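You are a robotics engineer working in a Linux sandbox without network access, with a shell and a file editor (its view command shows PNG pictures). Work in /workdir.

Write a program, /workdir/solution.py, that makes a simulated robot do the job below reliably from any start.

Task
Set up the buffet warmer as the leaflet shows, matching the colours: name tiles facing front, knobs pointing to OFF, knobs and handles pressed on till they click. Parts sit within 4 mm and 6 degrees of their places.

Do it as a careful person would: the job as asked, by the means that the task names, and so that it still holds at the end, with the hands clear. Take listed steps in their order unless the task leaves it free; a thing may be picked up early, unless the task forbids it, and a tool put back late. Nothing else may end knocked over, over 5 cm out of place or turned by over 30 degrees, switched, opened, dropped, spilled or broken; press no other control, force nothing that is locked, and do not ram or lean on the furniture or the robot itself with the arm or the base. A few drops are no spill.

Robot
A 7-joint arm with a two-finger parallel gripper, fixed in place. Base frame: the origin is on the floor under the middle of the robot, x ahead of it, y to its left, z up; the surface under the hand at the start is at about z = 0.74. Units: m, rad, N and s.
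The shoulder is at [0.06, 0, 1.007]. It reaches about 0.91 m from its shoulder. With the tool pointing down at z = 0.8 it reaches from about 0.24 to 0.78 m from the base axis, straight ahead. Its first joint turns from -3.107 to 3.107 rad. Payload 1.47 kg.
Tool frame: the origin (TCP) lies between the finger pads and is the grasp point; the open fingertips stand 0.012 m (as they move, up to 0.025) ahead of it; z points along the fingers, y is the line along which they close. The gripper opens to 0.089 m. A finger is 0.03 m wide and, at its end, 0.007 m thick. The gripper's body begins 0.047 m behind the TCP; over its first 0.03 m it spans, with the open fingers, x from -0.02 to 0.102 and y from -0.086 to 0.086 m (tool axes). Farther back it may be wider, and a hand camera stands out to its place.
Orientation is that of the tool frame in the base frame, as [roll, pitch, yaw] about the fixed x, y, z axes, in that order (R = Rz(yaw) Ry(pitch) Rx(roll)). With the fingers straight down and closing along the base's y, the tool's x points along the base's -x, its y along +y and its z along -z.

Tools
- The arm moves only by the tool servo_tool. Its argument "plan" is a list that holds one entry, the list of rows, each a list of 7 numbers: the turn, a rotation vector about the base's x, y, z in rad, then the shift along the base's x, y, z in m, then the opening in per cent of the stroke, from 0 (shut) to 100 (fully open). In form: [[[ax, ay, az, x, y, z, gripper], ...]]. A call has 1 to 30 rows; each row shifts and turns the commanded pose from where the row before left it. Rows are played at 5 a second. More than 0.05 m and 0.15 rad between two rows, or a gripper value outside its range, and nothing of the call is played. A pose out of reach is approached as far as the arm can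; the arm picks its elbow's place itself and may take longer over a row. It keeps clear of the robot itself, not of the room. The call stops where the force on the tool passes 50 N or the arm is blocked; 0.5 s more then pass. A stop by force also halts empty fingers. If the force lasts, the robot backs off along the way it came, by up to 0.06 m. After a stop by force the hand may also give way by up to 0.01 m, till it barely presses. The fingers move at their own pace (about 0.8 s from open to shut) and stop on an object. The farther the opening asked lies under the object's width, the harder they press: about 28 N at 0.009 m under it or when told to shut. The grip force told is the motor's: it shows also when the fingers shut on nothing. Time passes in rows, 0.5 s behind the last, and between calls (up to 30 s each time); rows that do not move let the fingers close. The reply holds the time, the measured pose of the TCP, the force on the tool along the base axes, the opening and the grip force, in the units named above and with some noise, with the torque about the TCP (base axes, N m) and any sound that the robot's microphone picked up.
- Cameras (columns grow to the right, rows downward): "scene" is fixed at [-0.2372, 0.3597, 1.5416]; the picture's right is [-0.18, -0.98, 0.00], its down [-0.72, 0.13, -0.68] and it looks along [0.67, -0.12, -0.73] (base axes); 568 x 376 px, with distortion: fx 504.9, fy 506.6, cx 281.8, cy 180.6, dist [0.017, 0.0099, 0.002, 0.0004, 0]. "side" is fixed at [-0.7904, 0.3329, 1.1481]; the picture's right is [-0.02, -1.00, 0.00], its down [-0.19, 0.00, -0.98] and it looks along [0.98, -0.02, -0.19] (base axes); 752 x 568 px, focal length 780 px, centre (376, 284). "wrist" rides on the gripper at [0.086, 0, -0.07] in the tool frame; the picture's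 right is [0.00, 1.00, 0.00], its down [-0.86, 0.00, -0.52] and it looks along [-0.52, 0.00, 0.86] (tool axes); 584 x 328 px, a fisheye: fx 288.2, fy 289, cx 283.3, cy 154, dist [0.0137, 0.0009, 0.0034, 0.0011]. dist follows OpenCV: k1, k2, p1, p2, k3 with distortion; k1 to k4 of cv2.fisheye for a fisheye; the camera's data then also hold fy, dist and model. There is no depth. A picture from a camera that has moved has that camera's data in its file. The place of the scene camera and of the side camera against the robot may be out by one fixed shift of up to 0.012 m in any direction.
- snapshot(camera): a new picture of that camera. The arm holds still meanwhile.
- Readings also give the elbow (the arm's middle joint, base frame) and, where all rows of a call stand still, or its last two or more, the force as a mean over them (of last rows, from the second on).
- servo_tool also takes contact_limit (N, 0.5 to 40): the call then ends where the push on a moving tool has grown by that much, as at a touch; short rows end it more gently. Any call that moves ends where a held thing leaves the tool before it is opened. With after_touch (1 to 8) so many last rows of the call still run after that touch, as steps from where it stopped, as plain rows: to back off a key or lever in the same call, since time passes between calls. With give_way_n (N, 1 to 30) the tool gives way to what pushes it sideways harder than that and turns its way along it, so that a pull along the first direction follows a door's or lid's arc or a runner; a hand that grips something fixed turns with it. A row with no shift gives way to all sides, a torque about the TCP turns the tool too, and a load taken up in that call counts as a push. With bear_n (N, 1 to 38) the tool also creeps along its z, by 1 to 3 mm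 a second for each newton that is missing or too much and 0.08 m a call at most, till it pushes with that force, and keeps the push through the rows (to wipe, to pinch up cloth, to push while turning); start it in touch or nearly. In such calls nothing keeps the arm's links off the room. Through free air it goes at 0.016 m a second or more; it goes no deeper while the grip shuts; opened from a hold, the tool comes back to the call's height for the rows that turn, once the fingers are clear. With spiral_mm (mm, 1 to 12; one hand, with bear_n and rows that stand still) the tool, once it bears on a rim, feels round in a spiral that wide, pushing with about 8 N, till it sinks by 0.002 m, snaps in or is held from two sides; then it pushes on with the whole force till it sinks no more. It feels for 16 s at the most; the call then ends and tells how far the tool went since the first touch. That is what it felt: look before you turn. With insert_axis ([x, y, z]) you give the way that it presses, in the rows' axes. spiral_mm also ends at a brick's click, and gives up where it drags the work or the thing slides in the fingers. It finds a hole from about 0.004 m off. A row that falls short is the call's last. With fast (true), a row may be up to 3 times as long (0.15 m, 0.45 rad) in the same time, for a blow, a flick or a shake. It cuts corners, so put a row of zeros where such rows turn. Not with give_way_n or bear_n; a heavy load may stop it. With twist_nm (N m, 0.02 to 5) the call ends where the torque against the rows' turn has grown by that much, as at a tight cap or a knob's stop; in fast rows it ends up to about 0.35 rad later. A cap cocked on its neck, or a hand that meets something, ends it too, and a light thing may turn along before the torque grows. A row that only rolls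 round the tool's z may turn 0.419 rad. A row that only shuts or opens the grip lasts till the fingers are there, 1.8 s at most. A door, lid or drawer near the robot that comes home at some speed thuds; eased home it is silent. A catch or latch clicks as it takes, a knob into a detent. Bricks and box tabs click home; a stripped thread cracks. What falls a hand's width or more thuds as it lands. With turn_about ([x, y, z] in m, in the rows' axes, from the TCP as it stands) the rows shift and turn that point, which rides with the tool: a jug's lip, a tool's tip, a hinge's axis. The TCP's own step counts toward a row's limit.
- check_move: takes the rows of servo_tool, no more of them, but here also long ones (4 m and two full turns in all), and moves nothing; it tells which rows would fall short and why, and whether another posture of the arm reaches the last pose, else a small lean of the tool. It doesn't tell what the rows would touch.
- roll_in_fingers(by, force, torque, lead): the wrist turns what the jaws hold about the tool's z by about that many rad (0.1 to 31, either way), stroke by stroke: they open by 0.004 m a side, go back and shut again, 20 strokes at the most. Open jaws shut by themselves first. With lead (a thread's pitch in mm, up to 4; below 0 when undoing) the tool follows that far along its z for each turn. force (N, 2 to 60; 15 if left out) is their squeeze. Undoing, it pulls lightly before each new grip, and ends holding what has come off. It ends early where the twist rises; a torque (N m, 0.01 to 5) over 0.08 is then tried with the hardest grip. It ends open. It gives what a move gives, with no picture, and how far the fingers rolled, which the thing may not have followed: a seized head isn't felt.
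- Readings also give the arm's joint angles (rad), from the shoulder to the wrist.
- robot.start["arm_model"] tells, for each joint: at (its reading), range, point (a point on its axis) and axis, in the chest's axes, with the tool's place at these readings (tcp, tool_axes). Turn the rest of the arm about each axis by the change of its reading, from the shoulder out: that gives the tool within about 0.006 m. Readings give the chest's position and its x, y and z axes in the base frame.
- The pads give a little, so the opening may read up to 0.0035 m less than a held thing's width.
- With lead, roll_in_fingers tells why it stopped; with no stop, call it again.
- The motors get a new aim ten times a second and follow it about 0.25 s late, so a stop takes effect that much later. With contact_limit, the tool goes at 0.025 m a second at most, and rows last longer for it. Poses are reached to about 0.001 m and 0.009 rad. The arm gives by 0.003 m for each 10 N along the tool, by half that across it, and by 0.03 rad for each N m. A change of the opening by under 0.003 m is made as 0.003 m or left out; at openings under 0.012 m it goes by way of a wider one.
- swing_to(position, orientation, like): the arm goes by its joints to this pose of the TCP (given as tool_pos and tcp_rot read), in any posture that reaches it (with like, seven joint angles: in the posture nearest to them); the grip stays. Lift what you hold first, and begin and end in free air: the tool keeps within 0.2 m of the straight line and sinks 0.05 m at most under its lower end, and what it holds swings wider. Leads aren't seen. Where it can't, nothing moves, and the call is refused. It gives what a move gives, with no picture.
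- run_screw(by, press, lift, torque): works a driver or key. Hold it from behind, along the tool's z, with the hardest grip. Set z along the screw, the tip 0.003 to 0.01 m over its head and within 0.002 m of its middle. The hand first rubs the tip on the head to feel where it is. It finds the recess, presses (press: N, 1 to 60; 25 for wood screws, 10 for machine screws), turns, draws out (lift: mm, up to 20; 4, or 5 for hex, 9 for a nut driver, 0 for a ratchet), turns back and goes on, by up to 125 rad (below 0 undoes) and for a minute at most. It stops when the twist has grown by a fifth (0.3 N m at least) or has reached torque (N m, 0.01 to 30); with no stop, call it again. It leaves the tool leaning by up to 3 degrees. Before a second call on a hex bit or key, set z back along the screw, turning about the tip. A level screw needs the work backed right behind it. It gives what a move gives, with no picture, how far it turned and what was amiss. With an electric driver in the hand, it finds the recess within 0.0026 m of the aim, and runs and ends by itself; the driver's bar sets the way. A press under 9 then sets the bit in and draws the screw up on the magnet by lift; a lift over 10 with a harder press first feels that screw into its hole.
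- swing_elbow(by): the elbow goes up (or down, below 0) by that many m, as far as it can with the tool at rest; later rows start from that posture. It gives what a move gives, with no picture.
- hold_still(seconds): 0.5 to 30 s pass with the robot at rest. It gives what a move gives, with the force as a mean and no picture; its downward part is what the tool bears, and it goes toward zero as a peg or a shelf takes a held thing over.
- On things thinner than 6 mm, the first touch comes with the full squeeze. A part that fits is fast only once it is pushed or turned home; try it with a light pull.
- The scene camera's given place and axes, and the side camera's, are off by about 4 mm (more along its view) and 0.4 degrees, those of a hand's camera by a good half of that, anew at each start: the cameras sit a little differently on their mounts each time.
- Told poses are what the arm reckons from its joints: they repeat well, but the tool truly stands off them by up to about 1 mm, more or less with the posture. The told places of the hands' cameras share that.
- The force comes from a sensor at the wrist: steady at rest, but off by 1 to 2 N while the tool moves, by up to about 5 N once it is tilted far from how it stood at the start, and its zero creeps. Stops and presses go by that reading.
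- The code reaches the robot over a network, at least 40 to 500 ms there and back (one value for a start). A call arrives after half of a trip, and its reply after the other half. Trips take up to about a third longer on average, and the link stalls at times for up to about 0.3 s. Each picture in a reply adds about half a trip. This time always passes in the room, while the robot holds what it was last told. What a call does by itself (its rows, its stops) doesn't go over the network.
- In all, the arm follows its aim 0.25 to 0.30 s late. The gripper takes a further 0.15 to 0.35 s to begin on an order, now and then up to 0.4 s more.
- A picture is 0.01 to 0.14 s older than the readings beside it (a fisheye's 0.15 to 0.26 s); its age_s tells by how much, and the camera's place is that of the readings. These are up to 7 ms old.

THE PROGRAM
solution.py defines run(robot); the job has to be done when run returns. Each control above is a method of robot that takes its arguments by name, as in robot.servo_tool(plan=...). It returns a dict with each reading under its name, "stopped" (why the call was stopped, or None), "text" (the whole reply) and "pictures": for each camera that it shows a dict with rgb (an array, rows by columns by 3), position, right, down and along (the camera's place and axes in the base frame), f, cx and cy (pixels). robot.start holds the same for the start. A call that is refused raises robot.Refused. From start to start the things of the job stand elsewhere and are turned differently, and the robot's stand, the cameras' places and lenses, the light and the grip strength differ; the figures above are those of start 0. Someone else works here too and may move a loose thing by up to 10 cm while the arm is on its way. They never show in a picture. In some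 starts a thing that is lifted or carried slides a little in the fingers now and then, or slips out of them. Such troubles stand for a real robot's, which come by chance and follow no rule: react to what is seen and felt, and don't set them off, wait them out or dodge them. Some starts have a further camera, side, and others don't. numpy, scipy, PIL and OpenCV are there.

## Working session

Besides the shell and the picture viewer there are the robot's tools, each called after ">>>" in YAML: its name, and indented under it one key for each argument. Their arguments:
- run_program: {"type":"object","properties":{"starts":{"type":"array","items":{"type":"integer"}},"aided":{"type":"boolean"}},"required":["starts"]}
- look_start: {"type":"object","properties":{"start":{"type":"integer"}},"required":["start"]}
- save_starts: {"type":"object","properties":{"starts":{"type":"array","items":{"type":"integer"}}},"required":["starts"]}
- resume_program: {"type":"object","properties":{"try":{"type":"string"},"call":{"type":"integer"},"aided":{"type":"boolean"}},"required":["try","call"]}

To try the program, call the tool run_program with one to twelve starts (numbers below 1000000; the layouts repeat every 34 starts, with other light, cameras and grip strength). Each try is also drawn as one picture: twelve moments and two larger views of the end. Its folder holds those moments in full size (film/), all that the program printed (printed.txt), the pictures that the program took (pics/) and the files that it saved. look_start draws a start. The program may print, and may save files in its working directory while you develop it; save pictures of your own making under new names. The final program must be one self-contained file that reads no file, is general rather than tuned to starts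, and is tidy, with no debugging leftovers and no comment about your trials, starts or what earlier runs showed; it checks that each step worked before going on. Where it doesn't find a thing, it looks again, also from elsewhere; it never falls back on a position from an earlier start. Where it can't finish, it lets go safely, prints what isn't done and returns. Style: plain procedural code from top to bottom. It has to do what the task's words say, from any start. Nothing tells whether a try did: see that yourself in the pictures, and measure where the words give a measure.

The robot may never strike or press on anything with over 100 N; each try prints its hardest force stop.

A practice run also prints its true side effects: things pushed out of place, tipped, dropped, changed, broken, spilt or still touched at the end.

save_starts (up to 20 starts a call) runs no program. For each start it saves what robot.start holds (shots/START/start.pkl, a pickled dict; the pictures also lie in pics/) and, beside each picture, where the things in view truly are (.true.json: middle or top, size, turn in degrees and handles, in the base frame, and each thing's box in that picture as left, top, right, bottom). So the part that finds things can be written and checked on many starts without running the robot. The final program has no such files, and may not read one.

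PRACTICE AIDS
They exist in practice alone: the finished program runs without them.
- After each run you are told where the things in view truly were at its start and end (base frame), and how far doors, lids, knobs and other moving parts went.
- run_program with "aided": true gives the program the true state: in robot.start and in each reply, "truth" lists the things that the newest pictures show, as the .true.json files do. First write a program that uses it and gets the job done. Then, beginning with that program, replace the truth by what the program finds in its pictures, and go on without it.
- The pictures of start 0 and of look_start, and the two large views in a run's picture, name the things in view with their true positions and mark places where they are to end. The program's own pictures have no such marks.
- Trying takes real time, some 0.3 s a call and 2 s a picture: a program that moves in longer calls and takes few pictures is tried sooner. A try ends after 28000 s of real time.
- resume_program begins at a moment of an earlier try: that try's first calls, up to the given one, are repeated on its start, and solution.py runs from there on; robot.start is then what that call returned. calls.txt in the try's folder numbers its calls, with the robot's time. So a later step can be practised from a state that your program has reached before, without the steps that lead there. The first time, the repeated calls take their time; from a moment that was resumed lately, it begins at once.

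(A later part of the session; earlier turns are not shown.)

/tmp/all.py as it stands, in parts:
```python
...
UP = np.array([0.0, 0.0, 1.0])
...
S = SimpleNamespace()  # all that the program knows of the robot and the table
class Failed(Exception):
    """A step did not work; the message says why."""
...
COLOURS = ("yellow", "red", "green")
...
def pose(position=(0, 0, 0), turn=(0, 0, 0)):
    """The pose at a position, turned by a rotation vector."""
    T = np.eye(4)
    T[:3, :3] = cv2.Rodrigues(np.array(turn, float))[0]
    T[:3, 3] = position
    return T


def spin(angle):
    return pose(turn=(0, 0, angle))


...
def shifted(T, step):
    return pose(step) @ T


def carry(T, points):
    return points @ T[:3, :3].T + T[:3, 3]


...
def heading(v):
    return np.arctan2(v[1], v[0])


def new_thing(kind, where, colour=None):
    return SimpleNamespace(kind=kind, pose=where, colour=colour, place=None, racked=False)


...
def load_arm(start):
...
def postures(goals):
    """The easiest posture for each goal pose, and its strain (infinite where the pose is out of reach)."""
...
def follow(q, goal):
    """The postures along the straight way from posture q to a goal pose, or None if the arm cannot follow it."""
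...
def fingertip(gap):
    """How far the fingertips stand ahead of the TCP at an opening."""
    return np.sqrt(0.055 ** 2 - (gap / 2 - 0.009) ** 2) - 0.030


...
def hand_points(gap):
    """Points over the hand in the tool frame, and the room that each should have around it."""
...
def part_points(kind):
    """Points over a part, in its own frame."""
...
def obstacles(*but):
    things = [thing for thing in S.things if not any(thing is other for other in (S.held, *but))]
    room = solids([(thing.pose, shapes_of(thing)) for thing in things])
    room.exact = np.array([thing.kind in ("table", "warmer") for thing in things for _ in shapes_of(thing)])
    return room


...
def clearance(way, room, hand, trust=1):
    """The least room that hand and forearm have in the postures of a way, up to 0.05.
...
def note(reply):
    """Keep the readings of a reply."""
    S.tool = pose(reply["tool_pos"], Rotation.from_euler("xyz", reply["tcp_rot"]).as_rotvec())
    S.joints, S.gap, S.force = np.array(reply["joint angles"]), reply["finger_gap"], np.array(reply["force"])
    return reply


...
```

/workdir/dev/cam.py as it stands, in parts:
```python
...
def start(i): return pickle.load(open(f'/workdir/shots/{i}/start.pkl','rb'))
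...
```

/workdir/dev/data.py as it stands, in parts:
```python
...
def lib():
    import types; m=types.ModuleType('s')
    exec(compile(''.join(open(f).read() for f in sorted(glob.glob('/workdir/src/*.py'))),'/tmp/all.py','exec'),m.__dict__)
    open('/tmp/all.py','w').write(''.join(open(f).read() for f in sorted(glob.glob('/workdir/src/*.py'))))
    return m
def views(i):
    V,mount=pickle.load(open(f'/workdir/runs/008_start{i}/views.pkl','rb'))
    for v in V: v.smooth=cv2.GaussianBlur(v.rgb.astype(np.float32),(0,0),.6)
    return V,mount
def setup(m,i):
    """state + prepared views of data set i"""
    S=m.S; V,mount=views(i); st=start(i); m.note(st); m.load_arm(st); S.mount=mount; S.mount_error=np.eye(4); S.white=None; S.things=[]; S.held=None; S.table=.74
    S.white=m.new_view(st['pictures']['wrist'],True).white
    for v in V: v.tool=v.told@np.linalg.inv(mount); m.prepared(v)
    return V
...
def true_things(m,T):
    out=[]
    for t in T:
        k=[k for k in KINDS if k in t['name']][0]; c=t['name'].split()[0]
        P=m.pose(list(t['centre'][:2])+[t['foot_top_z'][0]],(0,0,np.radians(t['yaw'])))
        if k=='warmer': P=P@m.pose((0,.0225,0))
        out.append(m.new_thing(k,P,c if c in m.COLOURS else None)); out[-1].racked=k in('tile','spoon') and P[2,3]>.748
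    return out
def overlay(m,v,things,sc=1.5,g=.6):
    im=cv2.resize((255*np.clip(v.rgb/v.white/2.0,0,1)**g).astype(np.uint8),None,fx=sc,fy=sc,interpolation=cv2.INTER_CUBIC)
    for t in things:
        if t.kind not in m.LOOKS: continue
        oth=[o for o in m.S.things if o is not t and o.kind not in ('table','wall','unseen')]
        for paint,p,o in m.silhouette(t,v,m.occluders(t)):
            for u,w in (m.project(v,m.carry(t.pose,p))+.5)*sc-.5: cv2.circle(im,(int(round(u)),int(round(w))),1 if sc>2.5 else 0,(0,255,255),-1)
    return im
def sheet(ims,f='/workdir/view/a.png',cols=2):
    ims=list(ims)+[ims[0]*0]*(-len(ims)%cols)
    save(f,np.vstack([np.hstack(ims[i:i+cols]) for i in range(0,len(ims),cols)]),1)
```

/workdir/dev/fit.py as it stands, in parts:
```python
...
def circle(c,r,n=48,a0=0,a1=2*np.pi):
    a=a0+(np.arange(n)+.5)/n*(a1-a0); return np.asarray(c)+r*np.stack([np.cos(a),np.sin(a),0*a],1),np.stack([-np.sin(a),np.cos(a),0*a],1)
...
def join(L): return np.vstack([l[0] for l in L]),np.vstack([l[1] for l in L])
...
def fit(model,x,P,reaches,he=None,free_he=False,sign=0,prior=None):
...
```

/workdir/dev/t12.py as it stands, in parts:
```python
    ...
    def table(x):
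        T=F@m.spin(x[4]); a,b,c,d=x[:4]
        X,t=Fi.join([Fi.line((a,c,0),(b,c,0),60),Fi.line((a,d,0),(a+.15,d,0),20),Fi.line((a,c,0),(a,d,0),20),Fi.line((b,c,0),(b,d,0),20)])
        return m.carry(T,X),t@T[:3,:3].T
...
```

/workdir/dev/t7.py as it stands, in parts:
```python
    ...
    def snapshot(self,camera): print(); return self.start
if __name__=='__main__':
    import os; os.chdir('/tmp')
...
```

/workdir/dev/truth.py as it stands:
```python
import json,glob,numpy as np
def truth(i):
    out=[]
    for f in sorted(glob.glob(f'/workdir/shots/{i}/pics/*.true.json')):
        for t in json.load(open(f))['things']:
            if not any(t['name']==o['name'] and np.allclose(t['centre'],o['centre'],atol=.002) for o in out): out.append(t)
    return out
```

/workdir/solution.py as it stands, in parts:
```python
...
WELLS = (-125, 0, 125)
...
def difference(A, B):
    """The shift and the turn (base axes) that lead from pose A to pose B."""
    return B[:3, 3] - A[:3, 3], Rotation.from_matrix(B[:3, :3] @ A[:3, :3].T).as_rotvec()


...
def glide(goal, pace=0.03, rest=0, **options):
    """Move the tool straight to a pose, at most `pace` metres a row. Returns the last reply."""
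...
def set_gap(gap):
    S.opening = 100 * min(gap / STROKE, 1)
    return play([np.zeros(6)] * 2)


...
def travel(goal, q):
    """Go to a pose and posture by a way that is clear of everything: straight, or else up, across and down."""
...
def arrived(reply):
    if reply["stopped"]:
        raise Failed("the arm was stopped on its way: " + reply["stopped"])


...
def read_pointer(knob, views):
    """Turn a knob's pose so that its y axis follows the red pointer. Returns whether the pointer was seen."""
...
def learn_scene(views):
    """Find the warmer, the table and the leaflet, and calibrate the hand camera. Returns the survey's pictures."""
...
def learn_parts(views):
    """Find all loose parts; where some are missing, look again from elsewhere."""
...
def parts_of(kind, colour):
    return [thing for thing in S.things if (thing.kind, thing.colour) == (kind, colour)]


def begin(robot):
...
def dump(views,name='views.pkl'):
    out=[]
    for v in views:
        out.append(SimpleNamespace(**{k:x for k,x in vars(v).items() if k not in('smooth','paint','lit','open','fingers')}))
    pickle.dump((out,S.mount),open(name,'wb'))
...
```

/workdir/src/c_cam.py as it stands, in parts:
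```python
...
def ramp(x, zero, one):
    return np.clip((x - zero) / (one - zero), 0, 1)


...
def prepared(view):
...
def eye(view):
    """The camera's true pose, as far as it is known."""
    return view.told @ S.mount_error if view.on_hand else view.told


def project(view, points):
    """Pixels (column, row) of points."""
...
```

View /workdir/view/a.png

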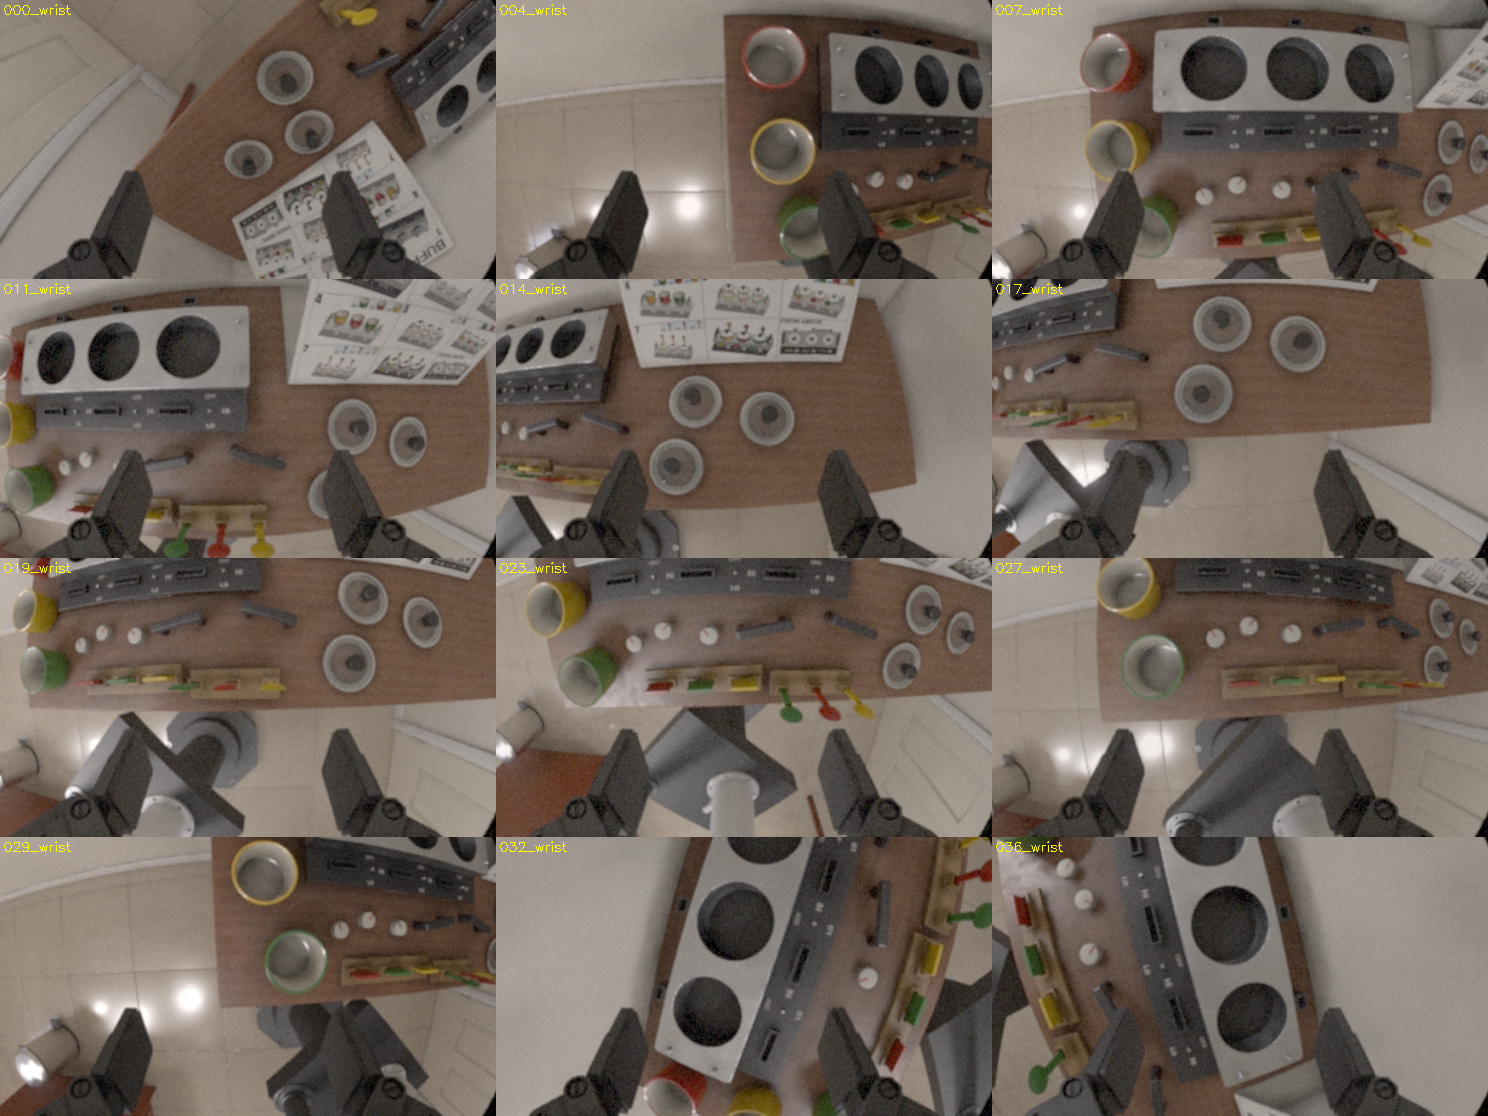

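```bash
cd /workdir && cat > dev/t15.py <<'E'
from data import *
import fit as Fi
m=lib(); S=m.S
def pic(v):
    T=m.eye(v); return dict(position=T[:3,3],right=T[:3,0],down=T[:3,1],along=T[:3,2],f=v.focus[0],fy=v.focus[1],cx=v.centre[0],cy=v.centre[1],dist=v.dist,model='fisheye',rgb=v.rgb)
for i in (3,7,23):
    V=setup(m,i); TT=true_things(m,truth(i)); w=[t for t in TT if t.kind=='warmer'][0]; S.things=TT
    m.fit(w,V,[.01,.01,.003,0,0,.05],(8,4,2,2),calibrate=True); P=[pic(v) for v in V[4:]]
    def f(x):
        X,t=Fi.join([Fi.circle((a,0,x[0]),.0492,24,0,np.pi) for a in(-.125,0,.125)]); return m.carry(w.pose,X),t@w.pose[:3,:3].T
    print([Fi.fit(f,[z],P[2:],(6,3,2))[0]*1e3 for z in(.02,.03,.04)])
E
python dev/t15.py
cat > src/g_plan.py <<'E'


# ---------------------------------------------------------------- choosing a grip

def grip(point, closing, tilts, depth, width, lift, turns=(0,)):
    """How a kind of part is held: at a point of it, closing along some headings, with the hand tilted by some angles.

    The fingertips reach `depth` beyond the point. `lift` frees the part from its seat. Turned by any of `turns`,
    the part is the same. Lengths are given in mm, angles in degrees.
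    """
    return SimpleNamespace(point=np.array(point) / 1000, closing=np.radians(closing), tilts=np.radians(tilts),
                           depth=depth / 1000, width=width / 1000, lift=lift / 1000, turns=np.radians(turns))


AROUND = np.arange(0, 360, 15)
GRIPS = {
    "handle": grip((0, 0, 40.5), (90, 270), np.arange(-50, 51, 10), 14, 17, 22, (0, 180)),
    "knob": grip((0, 0, 13), AROUND, (0, -10, 10, -20, 20, -30, 30), 8, 30, 24),
    "crock": grip((45.5, 0, 66), (0, 180), (0, -15, 15, -30, 30, -40, 40), 10, 4.5, 62, AROUND),
    "lid": grip((0, 0, 39), (0,), np.arange(-50, 51, 10), 11, 29, 26, AROUND),
    "tile": grip((0, 0, 34), (0, 180), np.arange(-50, 51, 10), 12, 44, 26),
    "spoon": grip((0, 0, 104), (0, 180), np.arange(-60, 61, 10), 14, 34, 50),
}
BACK_OFF = pose((0, 0, -0.07))


def holds(how):
    """The tool poses, in a part's frame, of a way of gripping it, each with its cost."""
    for closing in how.closing:
        for tilt in how.tilts:
            ahead = how.depth - 0.012 * abs(np.sin(tilt)) - fingertip(how.width)
            yield (pose(how.point) @ spin(closing - np.pi / 2) @ pose(turn=(0, np.pi + tilt, 0)) @ pose((0, 0, ahead)),
                   0.8 * tilt ** 2)


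def station_costs(goals, room, hand):
    """The postures for some tool poses and their costs, from the arm's strain and the room around the hand."""
    q, costs = postures(goals)
    for k in np.flatnonzero(np.isfinite(costs)):
        gap = clearance(q[k], room, hand, trust=2.5)
        costs[k] += 4 * ramp(gap, 0.016, 0) ** 2 if gap > 0.001 else np.inf
    return q, costs


def station(goal, q, lift, room, hand):
    """A tool pose with the postures back along the fingers and above it, or None if a way to them is not clear."""
    ways = follow(q, goal @ BACK_OFF), follow(q, shifted(goal, lift * UP))
    if any(way is None or clearance(way, room, hand, trust=2.5) < 0.001 for way in ways):
        return None
    return SimpleNamespace(tool=goal, at=q, back=ways[0][-1], above=ways[1][-1])


def plan_move(part, target, how, lift):
    """The best hold on a part that serves both to take it and to set it down at a target pose."""
    options, room = list(holds(how)), obstacles(part)
    ends = []
    for where, play_room in ((part.pose, 0.016), (target, 0.008)):
        goals = np.array([where @ spin(turn) @ hold for hold, _ in options for turn in how.turns])
        hand = hand_points(how.width + play_room)
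        q, costs = station_costs(goals, room, hand)
        ends.append((goals.reshape(len(options), -1, 4, 4), q.reshape(len(options), -1, 7), costs.reshape(len(options), -1), hand))
    for _ in range(60):
        total = ends[0][2].min(1) + ends[1][2].min(1) + [cost for _, cost in options]
        best, stations = total.argmin(), []
        if not np.isfinite(total[best]):
            break
        for (goals, q, costs, hand), rise in zip(ends, (how.lift, lift)):
            k = costs[best].argmin()
            stations.append(station(goals[best, k], q[best, k], rise, room, hand))
            if stations[-1] is None:
                costs[best, k] = np.inf
        if None not in stations:
            return SimpleNamespace(hold=options[best][0], take=stations[0], put=stations[1], cost=total[best])
    raise Failed("no grip reaches both it and its place")
E
cat > dev/t16.py <<'E'
from data import *
m=lib(); S=m.S
SEAT=dict(knob=(.030,-.095,.033),crock=(0,0,.03),lid=(0,0,.095),tile=(-.027,-.095,.033),spoon=(0,.074,.04))
def scene(i):
    st=start(i); m.note(st); m.load_arm(st); S.held=None
    TT=true_things(m,truth(i)); w=[t for t in TT if t.kind=='warmer'][0]; S.warmer=w
    F=w.pose if w.pose[:3,1]@w.pose[:3,3]>0 else w.pose@m.spin(np.pi)
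    R=m.pose(w.pose[:3,3],(0,0,-np.pi/4)); tl=[t for t in TT if t.kind=='tile']
    rev=F is not w.pose
    S.things=TT+[m.new_thing('table',R@m.pose((0,(.17 if rev else .12)-.235,0))),m.new_thing('leaflet',R@m.pose((.45,-.033 if rev else -.07,0),(-.52,0,0)))]
    TT+=[m.new_thing('handle',F@m.pose((x,-.14 if rev else -.175,0))) for x in (.03,.14)]; S.things+=TT[-2:]
    return TT,w
if __name__=='__main__':
  for i in map(int,sys.argv[1:]):
    TT,w=scene(i); t0=time.time(); print(i)
    for kind in ('handle','knob','crock','lid','tile','spoon'):
        P=[t for t in TT if t.kind==kind]; out=[]
        if P[0].colour: P.sort(key=lambda t:m.COLOURS.index(t.colour))
        for k,t in enumerate(P):
            T=w.pose@(m.pose(((-.2,.2)[k],0,.076),(0,0,np.pi/2)) if kind=='handle' else m.pose(np.array(SEAT[kind])+(.125*(k-1),0,0)))
            try:
                p=m.plan_move(t,T,m.GRIPS[kind],m.GRIPS[kind].lift); X=np.linalg.inv(w.pose)@p.put.tool
                out.append('c%.1f tilt%2.0f cam%4.0f'%(p.cost,np.degrees(np.arccos(-X[2,2])),np.degrees(m.heading(X[:,0]))))
            except m.Failed: out.append('FAIL')
            t.pose=T; t.racked=False
        print('  %-6s'%kind,' | '.join(out))
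    print('  %.0fs'%(time.time()-t0))
E
python dev/t16.py 2 6 3 27
```

```text
[array([26.15]), array([26.31]), array([26.26])]
[array([27.5]), array([27.5]), array([27.51])]
[array([26.41]), array([26.41]), array([26.44])]
2
  handle c0.1 tilt 0 cam -90 | c0.4 tilt 0 cam -90
  knob   c4.5 tilt10 cam  75 | c3.6 tilt 0 cam 135 | c3.7 tilt 0 cam  45
  crock  c0.0 tilt 0 cam-105 | c0.0 tilt 0 cam -90 | c0.0 tilt 0 cam-120
  lid    c0.0 tilt10 cam-120 | c0.0 tilt 0 cam-105 | c0.0 tilt 0 cam -90
  tile   FAIL | FAIL | FAIL
  spoon  c2.9 tilt10 cam -90 | c2.6 tilt10 cam -90 | c0.5 tilt 0 cam -90
  36s
6
  handle c0.1 tilt 0 cam  90 | c1.3 tilt40 cam  90
  knob   c1.1 tilt30 cam -60 | c1.6 tilt30 cam 120 | c1.0 tilt30 cam -60
  crock  c0.0 tilt 0 cam  75 | c0.1 tilt15 cam  60 | c0.2 tilt15 cam  30
  lid    c0.0 tilt 0 cam  75 | c0.1 tilt20 cam  75 | c0.7 tilt40 cam  60
  tile   c1.3 tilt10 cam  90 | c1.3 tilt10 cam  90 | c0.6 tilt10 cam  90
  spoon  c3.1 tilt40 cam  90 | c3.5 tilt40 cam  90 | c1.2 tilt50 cam  90
  29s
3
  handle c0.1 tilt 0 cam  90 | c0.8 tilt20 cam  90
  knob   c1.5 tilt30 cam 120 | c2.2 tilt30 cam 135 | c2.2 tilt30 cam -45
  crock  c0.0 tilt 0 cam  90 | c0.0 tilt 0 cam  75 | c0.0 tilt 0 cam  45
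  lid    c0.0 tilt 0 cam  90 | c0.0 tilt10 cam  90 | c0.0 tilt 0 cam  75
  tile   c3.3 tilt10 cam  90 | c1.9 tilt10 cam  90 | c1.3 tilt10 cam  90
  spoon  c3.4 tilt40 cam  90 | c3.2 tilt50 cam  90 | c1.7 tilt10 cam -90
  32s
27
  handle c0.2 tilt 0 cam  90 | c0.6 tilt10 cam  90
  knob   c2.3 tilt30 cam 120 | c1.4 tilt30 cam 120 | c1.2 tilt30 cam -45
  crock  c0.0 tilt 0 cam  90 | c0.0 tilt 0 cam 120 | c0.0 tilt 0 cam 120
  lid    c0.0 tilt 0 cam 105 | c0.0 tilt 0 cam  90 | c0.0 tilt 0 cam  75
  tile   FAIL | c3.3 tilt10 cam  90 | c2.9 tilt10 cam  90
  spoon  c4.1 tilt10 cam -90 | c5.8 tilt10 cam -90 | c3.5 tilt10 cam -90
  29s
```

```bash
cd /workdir && cat > src/h_work.py <<'E'


# ---------------------------------------------------------------- taking and setting down

def settle(goal):
    """Take out what is left of the way to a pose after a move."""
    step, turn = difference(S.tool, goal)
    if np.linalg.norm(step) > 0.0003 or np.linalg.norm(turn) > 0.003:
        arrived(glide(goal, rest=1))


def measure(part, views):
    """Refit a part that rests on the table. Returns how well the pictures bear it out."""
    turns = 0.1 * (part.kind in ("handle", "tile", "spoon"))
    support = fit(part, views, (0.005, 0.005, 0.0003, 0, 0, turns), (12, 6, 3, 2))
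    if part.kind == "knob":
        read_pointer(part, views)
    return support


def measure_in_hand(part, view):
    part.pose = S.tool @ S.in_hand
    about = S.tool @ pose((0, 0, 0.012))
    support = fit(part, [view], (0.003, 0.001, 0.003, 0.03, 0.1, 0.03), (14, 8, 4, 2), about)
    if part.kind == "knob":
        read_pointer(part, [view])
    S.in_hand = np.linalg.inv(S.tool) @ part.pose
    return support


def take(part, plan, how):
    set_gap(how.width + 0.016)
    relative = np.linalg.inv(part.pose) @ plan.take.tool
    travel(plan.take.tool @ BACK_OFF, plan.take.back)
    measure(part, [snapshot()])
    goal = part.pose @ relative
    glide(goal @ pose((0, 0, -0.035)), rest=1)
    measure(part, [snapshot()])
    goal = part.pose @ relative
    settle(goal @ pose((0, 0, -0.035)))
    arrived(glide(goal, contact_limit=6))
    settle(goal)
    set_gap(0)
    S.held, S.in_hand = part, np.linalg.inv(S.tool) @ part.pose
    if part.racked:
        S.things.append(new_thing(part.kind + " rack", part.pose))
        part.racked = False
    arrived(glide(shifted(S.tool, how.lift * UP), pace=0.01, rest=1))
    measure_in_hand(part, snapshot())


def put(part, plan, how, place):
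    turn = np.linalg.inv(S.warmer.pose @ place) @ plan.put.tool @ np.linalg.inv(plan.hold)
    travel(shifted(plan.put.tool, how.lift * UP), plan.put.above)
    if part.kind in ("crock", "lid"):
        turn = spin(heading((np.linalg.inv(S.warmer.pose @ place) @ S.tool @ S.in_hand)[:, 0]))
    elif part.kind != "handle":
        turn = np.eye(4)
    view = snapshot()
    measure_in_hand(part, view)
    fit(S.warmer, [view], (0.002, 0.002, 0.001, 0, 0, 0.003), (6, 3, 2))
    goal = S.warmer.pose @ place @ turn @ np.linalg.inv(S.in_hand)
    settle(shifted(goal, (how.lift - 0.006) * UP))
    settle(shifted(goal, (how.lift - 0.006) * UP))
    snapshot()
    glide(shifted(goal, -0.015 * UP), pace=0.002, contact_limit=5)
    print("   above seat", 1000 * (S.tool[:3, 3] - goal[:3, 3]))
    snapshot()
    if part.kind in ("handle", "knob"):
        glide(shifted(S.tool, -0.025 * UP), pace=0.002, contact_limit=35)
        print("   above seat", 1000 * (S.tool[:3, 3] - goal[:3, 3]))
        snapshot()
    part.pose, S.held = S.tool @ S.in_hand, None
    set_gap(how.width + 0.008)
    arrived(glide(S.tool @ BACK_OFF, rest=1))
    view = snapshot()
    fit(part, [view], (0.003, 0.003, 0.003, 0.02, 0.02, 0.05 * (part.kind in ("handle", "tile", "spoon"))), (8, 4, 2))


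SEATS = {"knob": (30, -95, 33), "crock": (0, 0, 26), "lid": (0, 0, 91), "tile": (-27, -95, 33), "spoon": (0, 74, 40)}


def steps(order):
    jobs = [("handle", None, pose((x, 0, 0.076), (0, 0, np.pi / 2))) for x in (-0.2, 0.2)]
    for kind, seat in SEATS.items():
        jobs += [(kind, colour if kind in ("crock", "tile", "spoon") else None, pose(np.add(seat, (x, 0, 0)) / 1000))
                 for x, colour in zip(WELLS, order)]
    return jobs
E
python - <<'E'
s=open('/workdir/src/g_plan.py').read()
s=s.replace('''(0, 180), np.arange(-50, 51, 10), 12, 44, 26),''','''(0, 180), np.arange(-50, 51, 10), 12, 44, 26),
    "tile2": grip((0, 0, 37), (90, 270), np.arange(-40, 41, 10), 11, 6, 26),''')
open('/workdir/src/g_plan.py','w').write(s)
E
cat > dev/hooks.py <<'E'


import pickle,re,os
np.set_printoptions(precision=1,suppress=True,linewidth=190)
_LOG=open('log.txt','w',buffering=1); _N=[0]; _V=[]
def log(*a): print(*a,file=_LOG)
_print=print
def print(*a,**k):
    if 'file' not in k: _print(*a,file=_LOG)
    _print(*a,**k)
def rel(T,F=None):
    X=np.linalg.inv(S.warmer.pose if F is None else F)@T
    return '%s r%s'%(X[:3,3]*1e3,np.degrees(Rotation.from_matrix(X[:3,:3]).as_rotvec()))
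_play=play
def play(rows,**o):
    a=S.tool; r=_play(rows,**o); _N[0]+=1
    if o or r['stopped'] or not np.any(rows) or 'sound' in r['text'].lower():
        extra=[l for l in r['text'].split('\n') if not re.match(r'(time_s|tool_pos|tcp_rot|force|moment|finger_gap|grip_force|joint angles|elbow|chest)',l)]
        log('    t%.0f play'%r['time_s'],o,'asked',np.sum(rows,0)[3:]*1e3,'went',(S.tool[:3,3]-a[:3,3])*1e3,'F',S.force,'gap %.1f'%(S.gap*1e3),'|',' '.join(extra)[:260])
    return r
_fit=fit
def fit(thing,views,*a,**k):
    P=thing.pose; s=_fit(thing,views,*a,**k)
    if len(views)<3 and getattr(S,'leaflet',None) is not None:
        F=S.tool if thing is S.held else S.warmer.pose; d,t=difference(P,thing.pose)
        log('    v%d fit %s %.2f'%(len(_V)-1,thing.kind,s),'d',d@F[:3,:3]*1e3,'t',np.degrees(t@F[:3,:3]),'in hand' if thing is S.held else rel(thing.pose))
        if _V: _V[-1].fits.append((thing.kind,thing.colour,P,thing.pose))
    return s
_snapshot=snapshot
def snapshot(camera='wrist'):
    v=_snapshot(camera)
    c=SimpleNamespace(**{k:x for k,x in vars(v).items() if k not in('smooth','paint','lit','open','fingers')})
    c.things=[SimpleNamespace(**vars(t)) for t in S.things]; c.mount_error=S.mount_error; c.fits=[]; c.held=None if S.held is None else (S.held.kind,S.in_hand); _V.append(c)
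    return v
def save_views(): pickle.dump((_V,S.mount),open('views.pkl','wb'))
E
cat > dev/run_first.py <<'E'
def run(robot):
    try:
        learn_parts(learn_scene(begin(robot)))
        n=0
        for kind,colour,place in steps(COLOURS):
            part=[p for p in parts_of(kind,colour) if p.place is None and p.pose[2,2]>.9]
            if not part: continue
            part=part[0]; n+=1
            how=GRIPS['tile2' if kind=='tile' and colour!='red' else kind]
            try:
                plan=plan_move(part,S.warmer.pose@place,how,how.lift); print(kind,colour,'cost %.1f'%plan.cost,rel(plan.put.tool))
                take(part,plan,how); put(part,plan,how,place); part.place=place
            except Failed as e:
                print('FAILED',e)
                if S.held is not None: break
    finally: save_views()
E
cat src/*.py dev/hooks.py dev/run_first.py > solution.py; python -c "import solution"
```

```text
(no output)
```

>>> run_program:
  starts: [7]

```text
start 7: the program ran to its end; ended at 184 s after 97 calls; force stops 0; side effects: bw dial is still touched; picture: runs/010_start7/film.png
truly, at the start (base frame, m): buffet warmer middle [0.618, 0.261, 0.783], turned -44.0 degrees; yellow crock middle [0.351, 0.465, 0.778], turned 47.0 degrees; crock lid middle [0.659, -0.069, 0.763], turned 45.0 degrees; yellow name tile middle [0.436, 0.114, 0.774], turned -39.0 degrees; yellow buffet spoon middle [0.578, -0.031, 0.816], turned -52.0 degrees; red crock middle [0.448, 0.556, 0.778], turned 15.0 degrees; crock lid middle [0.856, -0.161, 0.763], turned 63.0 degrees; red name tile middle [0.32, 0.209, 0.774], turned -39.0 degrees; red buffet spoon middle [0.541, 0.016, 0.816], turned -52.0 degrees; green crock middle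 [0.238, 0.351, 0.778], turned -100.0 degrees; crock lid middle [0.785, -0.036, 0.763], turned 45.0 degrees; green name tile middle [0.378, 0.162, 0.774], turned -39.0 degrees; green buffet spoon middle [0.504, 0.063, 0.816], turned -52.0 degrees; white heat knob middle [0.369, 0.3, 0.75], turned -40.0 degrees; white heat knob middle [0.408, 0.259, 0.75], turned -97.0 degrees; white heat knob middle [0.458, 0.217, 0.75], turned 25.0 degrees
truly, at the end (base frame, m): buffet warmer middle [0.618, 0.261, 0.783], turned -44.0 degrees; yellow crock middle [0.351, 0.465, 0.778], turned 47.0 degrees; crock lid middle [0.659, -0.069, 0.763], turned 45.0 degrees; yellow name tile middle [0.436, 0.114, 0.774], turned -39.0 degrees; yellow buffet spoon middle [0.578, -0.031, 0.816], turned -52.0 degrees; red crock middle [0.448, 0.556, 0.778], turned 15.0 degrees; crock lid middle [0.856, -0.161, 0.763], turned 63.0 degrees; red name tile middle [0.32, 0.209, 0.774], turned -39.0 degrees; red buffet spoon middle [0.541, 0.016, 0.816], turned -52.0 degrees; green crock middle [0.238, 0.351, 0.778], turned -100.0 degrees; crock lid middle [0.785, -0.036, 0.763], turned 45.0 degrees; green name tile middle [0.378, 0.162, 0.774], turned -39.0 degrees; green buffet spoon middle [0.504, 0.063, 0.816], turned -52.0 degrees; white heat knob middle [0.369, 0.3, 0.75], turned -40.0 degrees; white heat knob middle [0.408, 0.259, 0.75], turned -97.0 degrees; white heat knob middle [0.395, 0.185, 0.958], turned 25.0 degrees
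table 0.8577958
leaflet 1.1186903
handle None cost 0.4 [-200.     2.3  129.4] r[122.  122.  -10.7]
   above seat [ 0.3  0.3 11.3]
   above seat [2.3 2.9 8.6]
handle None cost 0.4 [200.   -2.3 129.4] r[-122.  -122.   -10.7]
   above seat [0.9 0.4 8.1]
   above seat [1.8 1.4 5.7]
knob None cost 1.7 [ -89.3 -104.8   65.6] r[ -76.4 -132.3  -20.5]
FAILED there is no clear way for the arm
```

```bash
cd /workdir && cat runs/010_start7/log.txt | cut -c1-330
cat > dev/show.py <<'E'
# show.py run views... [-s scale] [-c cols] [-z] : pictures with fitted outlines (z: crop about the fitted thing)
from data import *
import argparse
ap=argparse.ArgumentParser(); ap.add_argument('run'); ap.add_argument('v',type=int,nargs='*'); ap.add_argument('-s',type=float,default=.9); ap.add_argument('-c',type=int,default=3); ap.add_argument('-z',type=int,default=0); ap.add_argument('-n',action='store_true')
def load(m,run):
    S=m.S; V,S.mount=pickle.load(open(glob.glob(f'/workdir/runs/{run}*')[0]+'/views.pkl','rb')); return V
def ready(m,v):
    m.S.white=v.white; m.S.mount_error=v.mount_error; m.S.things=v.things; return m.prepared(v)
if __name__=='__main__':
    a=ap.parse_args(); m=lib(); V=load(m,a.run); ims=[]
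    for k in a.v:
        v=ready(m,V[k]); T=[]
        for kind,col,P0,P in v.fits:
            c=[t for t in v.things if t.kind==kind and t.colour==col]
            t=min(c,key=lambda t:np.linalg.norm(t.pose[:3,3]-P0[:3,3])) if c else m.new_thing(kind,P,col)
            if v.held and v.held[0]==kind: 
                h=[x for x in v.things if getattr(x,'is_held',0)]; t=h[0] if h else t
            t.pose=P
            if not any(t is x for x in T): T.append(t)
        im=overlay(m,v,[] if a.n else T,a.s)
        if a.z:
            c=m.project(v,m.carry(T[0].pose,m.part_points(T[0].kind)).mean(0)) if T else np.array([283,200])
            o=(np.clip(c-a.z/2,0,[584-a.z,328-a.z])*a.s).astype(int); n=int(a.z*a.s)-1; im=im[o[1]:o[1]+n,o[0]:o[0]+n].copy()
        cv2.putText(im,str(k),(3,14),0,.5,(255,255,0),1); ims.append(im)
    sheet(ims,cols=a.c)
E
sed -i 's/c.things=\[SimpleNamespace(\*\*vars(t)) for t in S.things\]/c.things=[SimpleNamespace(**vars(t),is_held=t is S.held) for t in S.things]/' dev/hooks.py; python dev/show.py 010 11 12 13 14 16 17 18 22 26
```

```text
table 0.8577958
leaflet 1.1186903
handle None cost 0.4 [-200.     2.3  129.4] r[122.  122.  -10.7]
    t76 play {} asked [0. 0. 0.] went [-0.1  0.   0. ] F [ 0.2  0.  -0.2] gap 33.1 | mean force: [0.19, 0.1, -0.12] joints allow a turn about the tool's z of: [5.411, -0.873]
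    v11 fit handle 0.39 d [-0.4 -0.3 -0. ] t [ 0.  0. -0.] [ 119.7 -173.1   -0. ] r[ 0.   0.  -2.6]
    v12 fit handle 0.37 d [ 0.9 -0.3 -0. ] t [0.  0.  0.1] [ 120.6 -173.4   -0. ] r[ 0.   0.  -2.5]
    t87 play {'contact_limit': 6} asked [ -4.4   4.3 -34.1] went [ -4.5   4.4 -33.6] F [0.5 0.1 0. ] gap 33.1 | joints allow a turn about the tool's z of: [2.443, -4.538]
    t90 play {} asked [0. 0. 0.] went [ 0.1 -0.3  0.2] F [0.3 0.  0.1] gap 17.9 | mean force: [0.23, -0.03, 0.09] joints allow a turn about the tool's z of: [2.618, -4.538]
    v13 fit handle 0.39 d [ 0.8  1.2 -0.9] t [-0.9  1.8 -0.6] in hand
    v14 fit handle 0.43 d [1.  0.6 0.4] t [ 0.2 -1.4 -1.9] in hand
    v14 fit warmer 0.90 d [-0.7  1.  -0.9] t [0. 0. 0.] [0. 0. 0.] r[ 0.  0. -0.]
    t108 play {'contact_limit': 5} asked [  0.1   0.3 -31.6] went [ 0.4  0.6 -5.3] F [-0.1 -0.2  1. ] gap 17.9 | joints allow a turn about the tool's z of: [6.283, -0.524] stopped in row 5: the force on the tool changed by as much as was asked; the commanded pose now lies on the row's line, as far along as the tool got
   above seat [ 0.3  0.3 11.3]
    t112 play {'contact_limit': 35} asked [  0.   0. -25.] went [ 2.   2.6 -2.7] F [-7.1 -7.7 29.8] gap 17.9 | joints allow a turn about the tool's z of: [6.283, -0.524]
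   above seat [2.3 2.9 8.6]
    t114 play {} asked [0. 0. 0.] went [0.8 0.5 0. ] F [0.2 0.2 0. ] gap 25.0 | mean force: [0.3, 0.12, 0.08] joints allow a turn about the tool's z of: [6.283, -0.524]
    v18 fit handle 0.88 d [1.9 0.1 1.5] t [-0.8  0.3 -2.9] [-198.4    5.4   86.2] r[  0.6   0.8 -92.9]
handle None cost 0.4 [200.   -2.3 129.4] r[-122.  -122.   -10.7]
    t118 play {} asked [0. 0. 0.] went [-0.2  0.1 -0.2] F [ 0.2  0.  -0.3] gap 32.8 | mean force: [0.13, 0.09, -0.3] joints allow a turn about the tool's z of: [6.283, -0.524]
    v19 fit handle 0.60 d [-1.8 -0.5  0. ] t [0.  0.  0.1] [  -5.1 -166.1    0.9] r[0. 0. 2.]
    v20 fit handle 0.63 d [-0.1 -0.7 -0.1] t [ 0.   0.  -0.5] [  -5.2 -166.8    0.8] r[0.  0.  1.5]
    t131 play {'contact_limit': 6} asked [  4.2  -4.5 -34.7] went [  4.1  -5.5 -35.3] F [ 0.3  0.1 -0.4] gap 32.8 | joints allow a turn about the tool's z of: [2.618, -4.887]
    t134 play {} asked [0. 0. 0.] went [ 0.  -0.1 -0.1] F [ 0.1  0.  -0.2] gap 17.9 | mean force: [0.2, 0.1, -0.19] joints allow a turn about the tool's z of: [2.618, -4.887]
    v21 fit handle 0.56 d [ 0.1 -0.3  1.9] t [ 0.4  1.6 -0. ] in hand
    v22 fit handle 0.59 d [ 4.9  2.  -2.4] t [ 0.3  4.  -1.8] in hand
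    v22 fit warmer 0.87 d [ 1.4 -0.3  0.8] t [ 0.  0. -0.] [-0.  0.  0.] r[ 0.  0. -0.]
    t147 play {'contact_limit': 5} asked [ -0.8   0.4 -31.4] went [ 0.1  0.8 -8.3] F [1.  0.9 0.3] gap 17.9 | joints allow a turn about the tool's z of: [3.665, -2.618] stopped in row 8: the force on the tool changed by as much as was asked; the commanded pose now lies on the row's line, as far along as the tool got
   above seat [0.9 0.4 8.1]
    t151 play {'contact_limit': 35} asked [  0.   0. -25.] went [ 0.9  1.  -2.4] F [-5.8  0.9 23.1] gap 17.9 | joints allow a turn about the tool's z of: [3.84, -2.618]
   above seat [1.8 1.4 5.7]
    t153 play {} asked [0. 0. 0.] went [ 0.2 -0.2 -0.1] F [ 0.4  0.2 -0.3] gap 25.0 | mean force: [0.29, 0.25, -0.11] joints allow a turn about the tool's z of: [3.665, -2.618]
    v26 fit handle 0.72 d [-0.9 -2.3 -2.2] t [-0.2  0.4 -0.7] [200.    1.1  79.5] r[ 0.6 -0.9 89.4]
knob None cost 1.7 [ -89.3 -104.8   65.6] r[ -76.4 -132.3  -20.5]
    t160 play {} asked [0. 0. 0.] went [-0.1  0.1 -0.3] F [ 0.4  0.4 -0.2] gap 46.0 | mean force: [0.4, 0.31, -0.25] joints allow a turn about the tool's z of: [3.665, -2.443]
    v27 fit knob 0.86 d [ 0.4  0.3 -0. ] t [0. 0. 0.] [ -84.5 -167.     0. ] r[ 0.   0.  -0.8]
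    v28 fit knob 0.86 d [-0.4 -0.1 -0.1] t [0. 0. 0.] [ -84.9 -167.1   -0. ] r[ 0.   0.  67.4]
    t175 play {'contact_limit': 6} asked [-14.4  10.5 -30.7] went [-14.7  10.5 -30.6] F [-1.2 -1.5  1.7] gap 45.6 | joints allow a turn about the tool's z of: [2.793, -3.84]
    t178 play {} asked [0. 0. 0.] went [0.2 0.2 0.2] F [0.5 0.6 0.7] gap 29.6 | mean force: [-0.06, 0.13, 0.53] joints allow a turn about the tool's z of: [2.793, -3.84]
    v29 fit knob 0.71 d [-0.8  1.1  1.4] t [-0.3  1.4  0.1] in hand
FAILED there is no clear way for the arm
```

View /workdir/view/a.png

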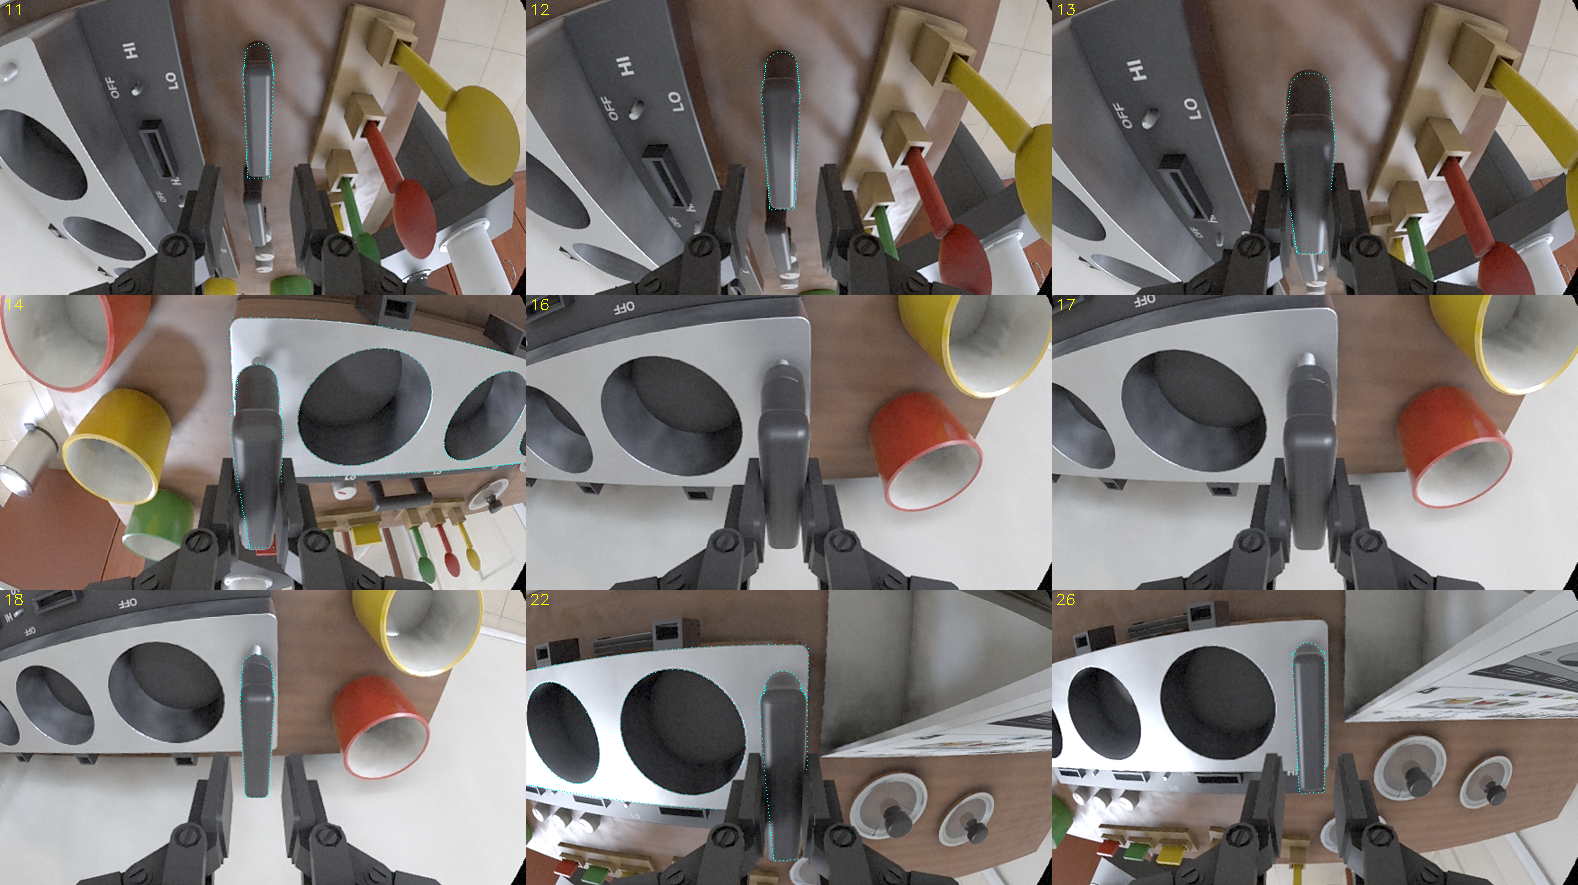

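```bash
cd /workdir && cat > /tmp/z.py <<'E'
import sys,glob,cv2,numpy as np
P=sorted(glob.glob('/workdir/runs/010_start7/pics/*wrist.png')); Q='/workdir/runs/006_start19/pics/%03d_wrist.png'
def c(f,x,y,n=130):
    im=cv2.imread(f)[y:y+n,x:x+n].astype(float); im=255*np.clip(im/np.percentile(im,99.5),0,1)**.6
    return cv2.resize(im.astype(np.uint8),(390,390),interpolation=cv2.INTER_CUBIC)
ims=[c(Q%44,320,70),c(Q%44,150,60,170),c(Q%39,240,180,140),c(Q%29,300,80),c(P[18],220,50),c(P[14],100,70),c(P[29],200,120,170),c(P[30],200,130,170),c(Q%89,240,90,100),c(Q%89,445,110,100),c(P[13],380,50,200),c(Q%79,360,130,140)]
cv2.imwrite('/workdir/view/a.png',np.vstack([np.hstack(ims[i:i+4]) for i in (0,4,8)]))
E
python /tmp/z.py
```

```text
(no output)
```

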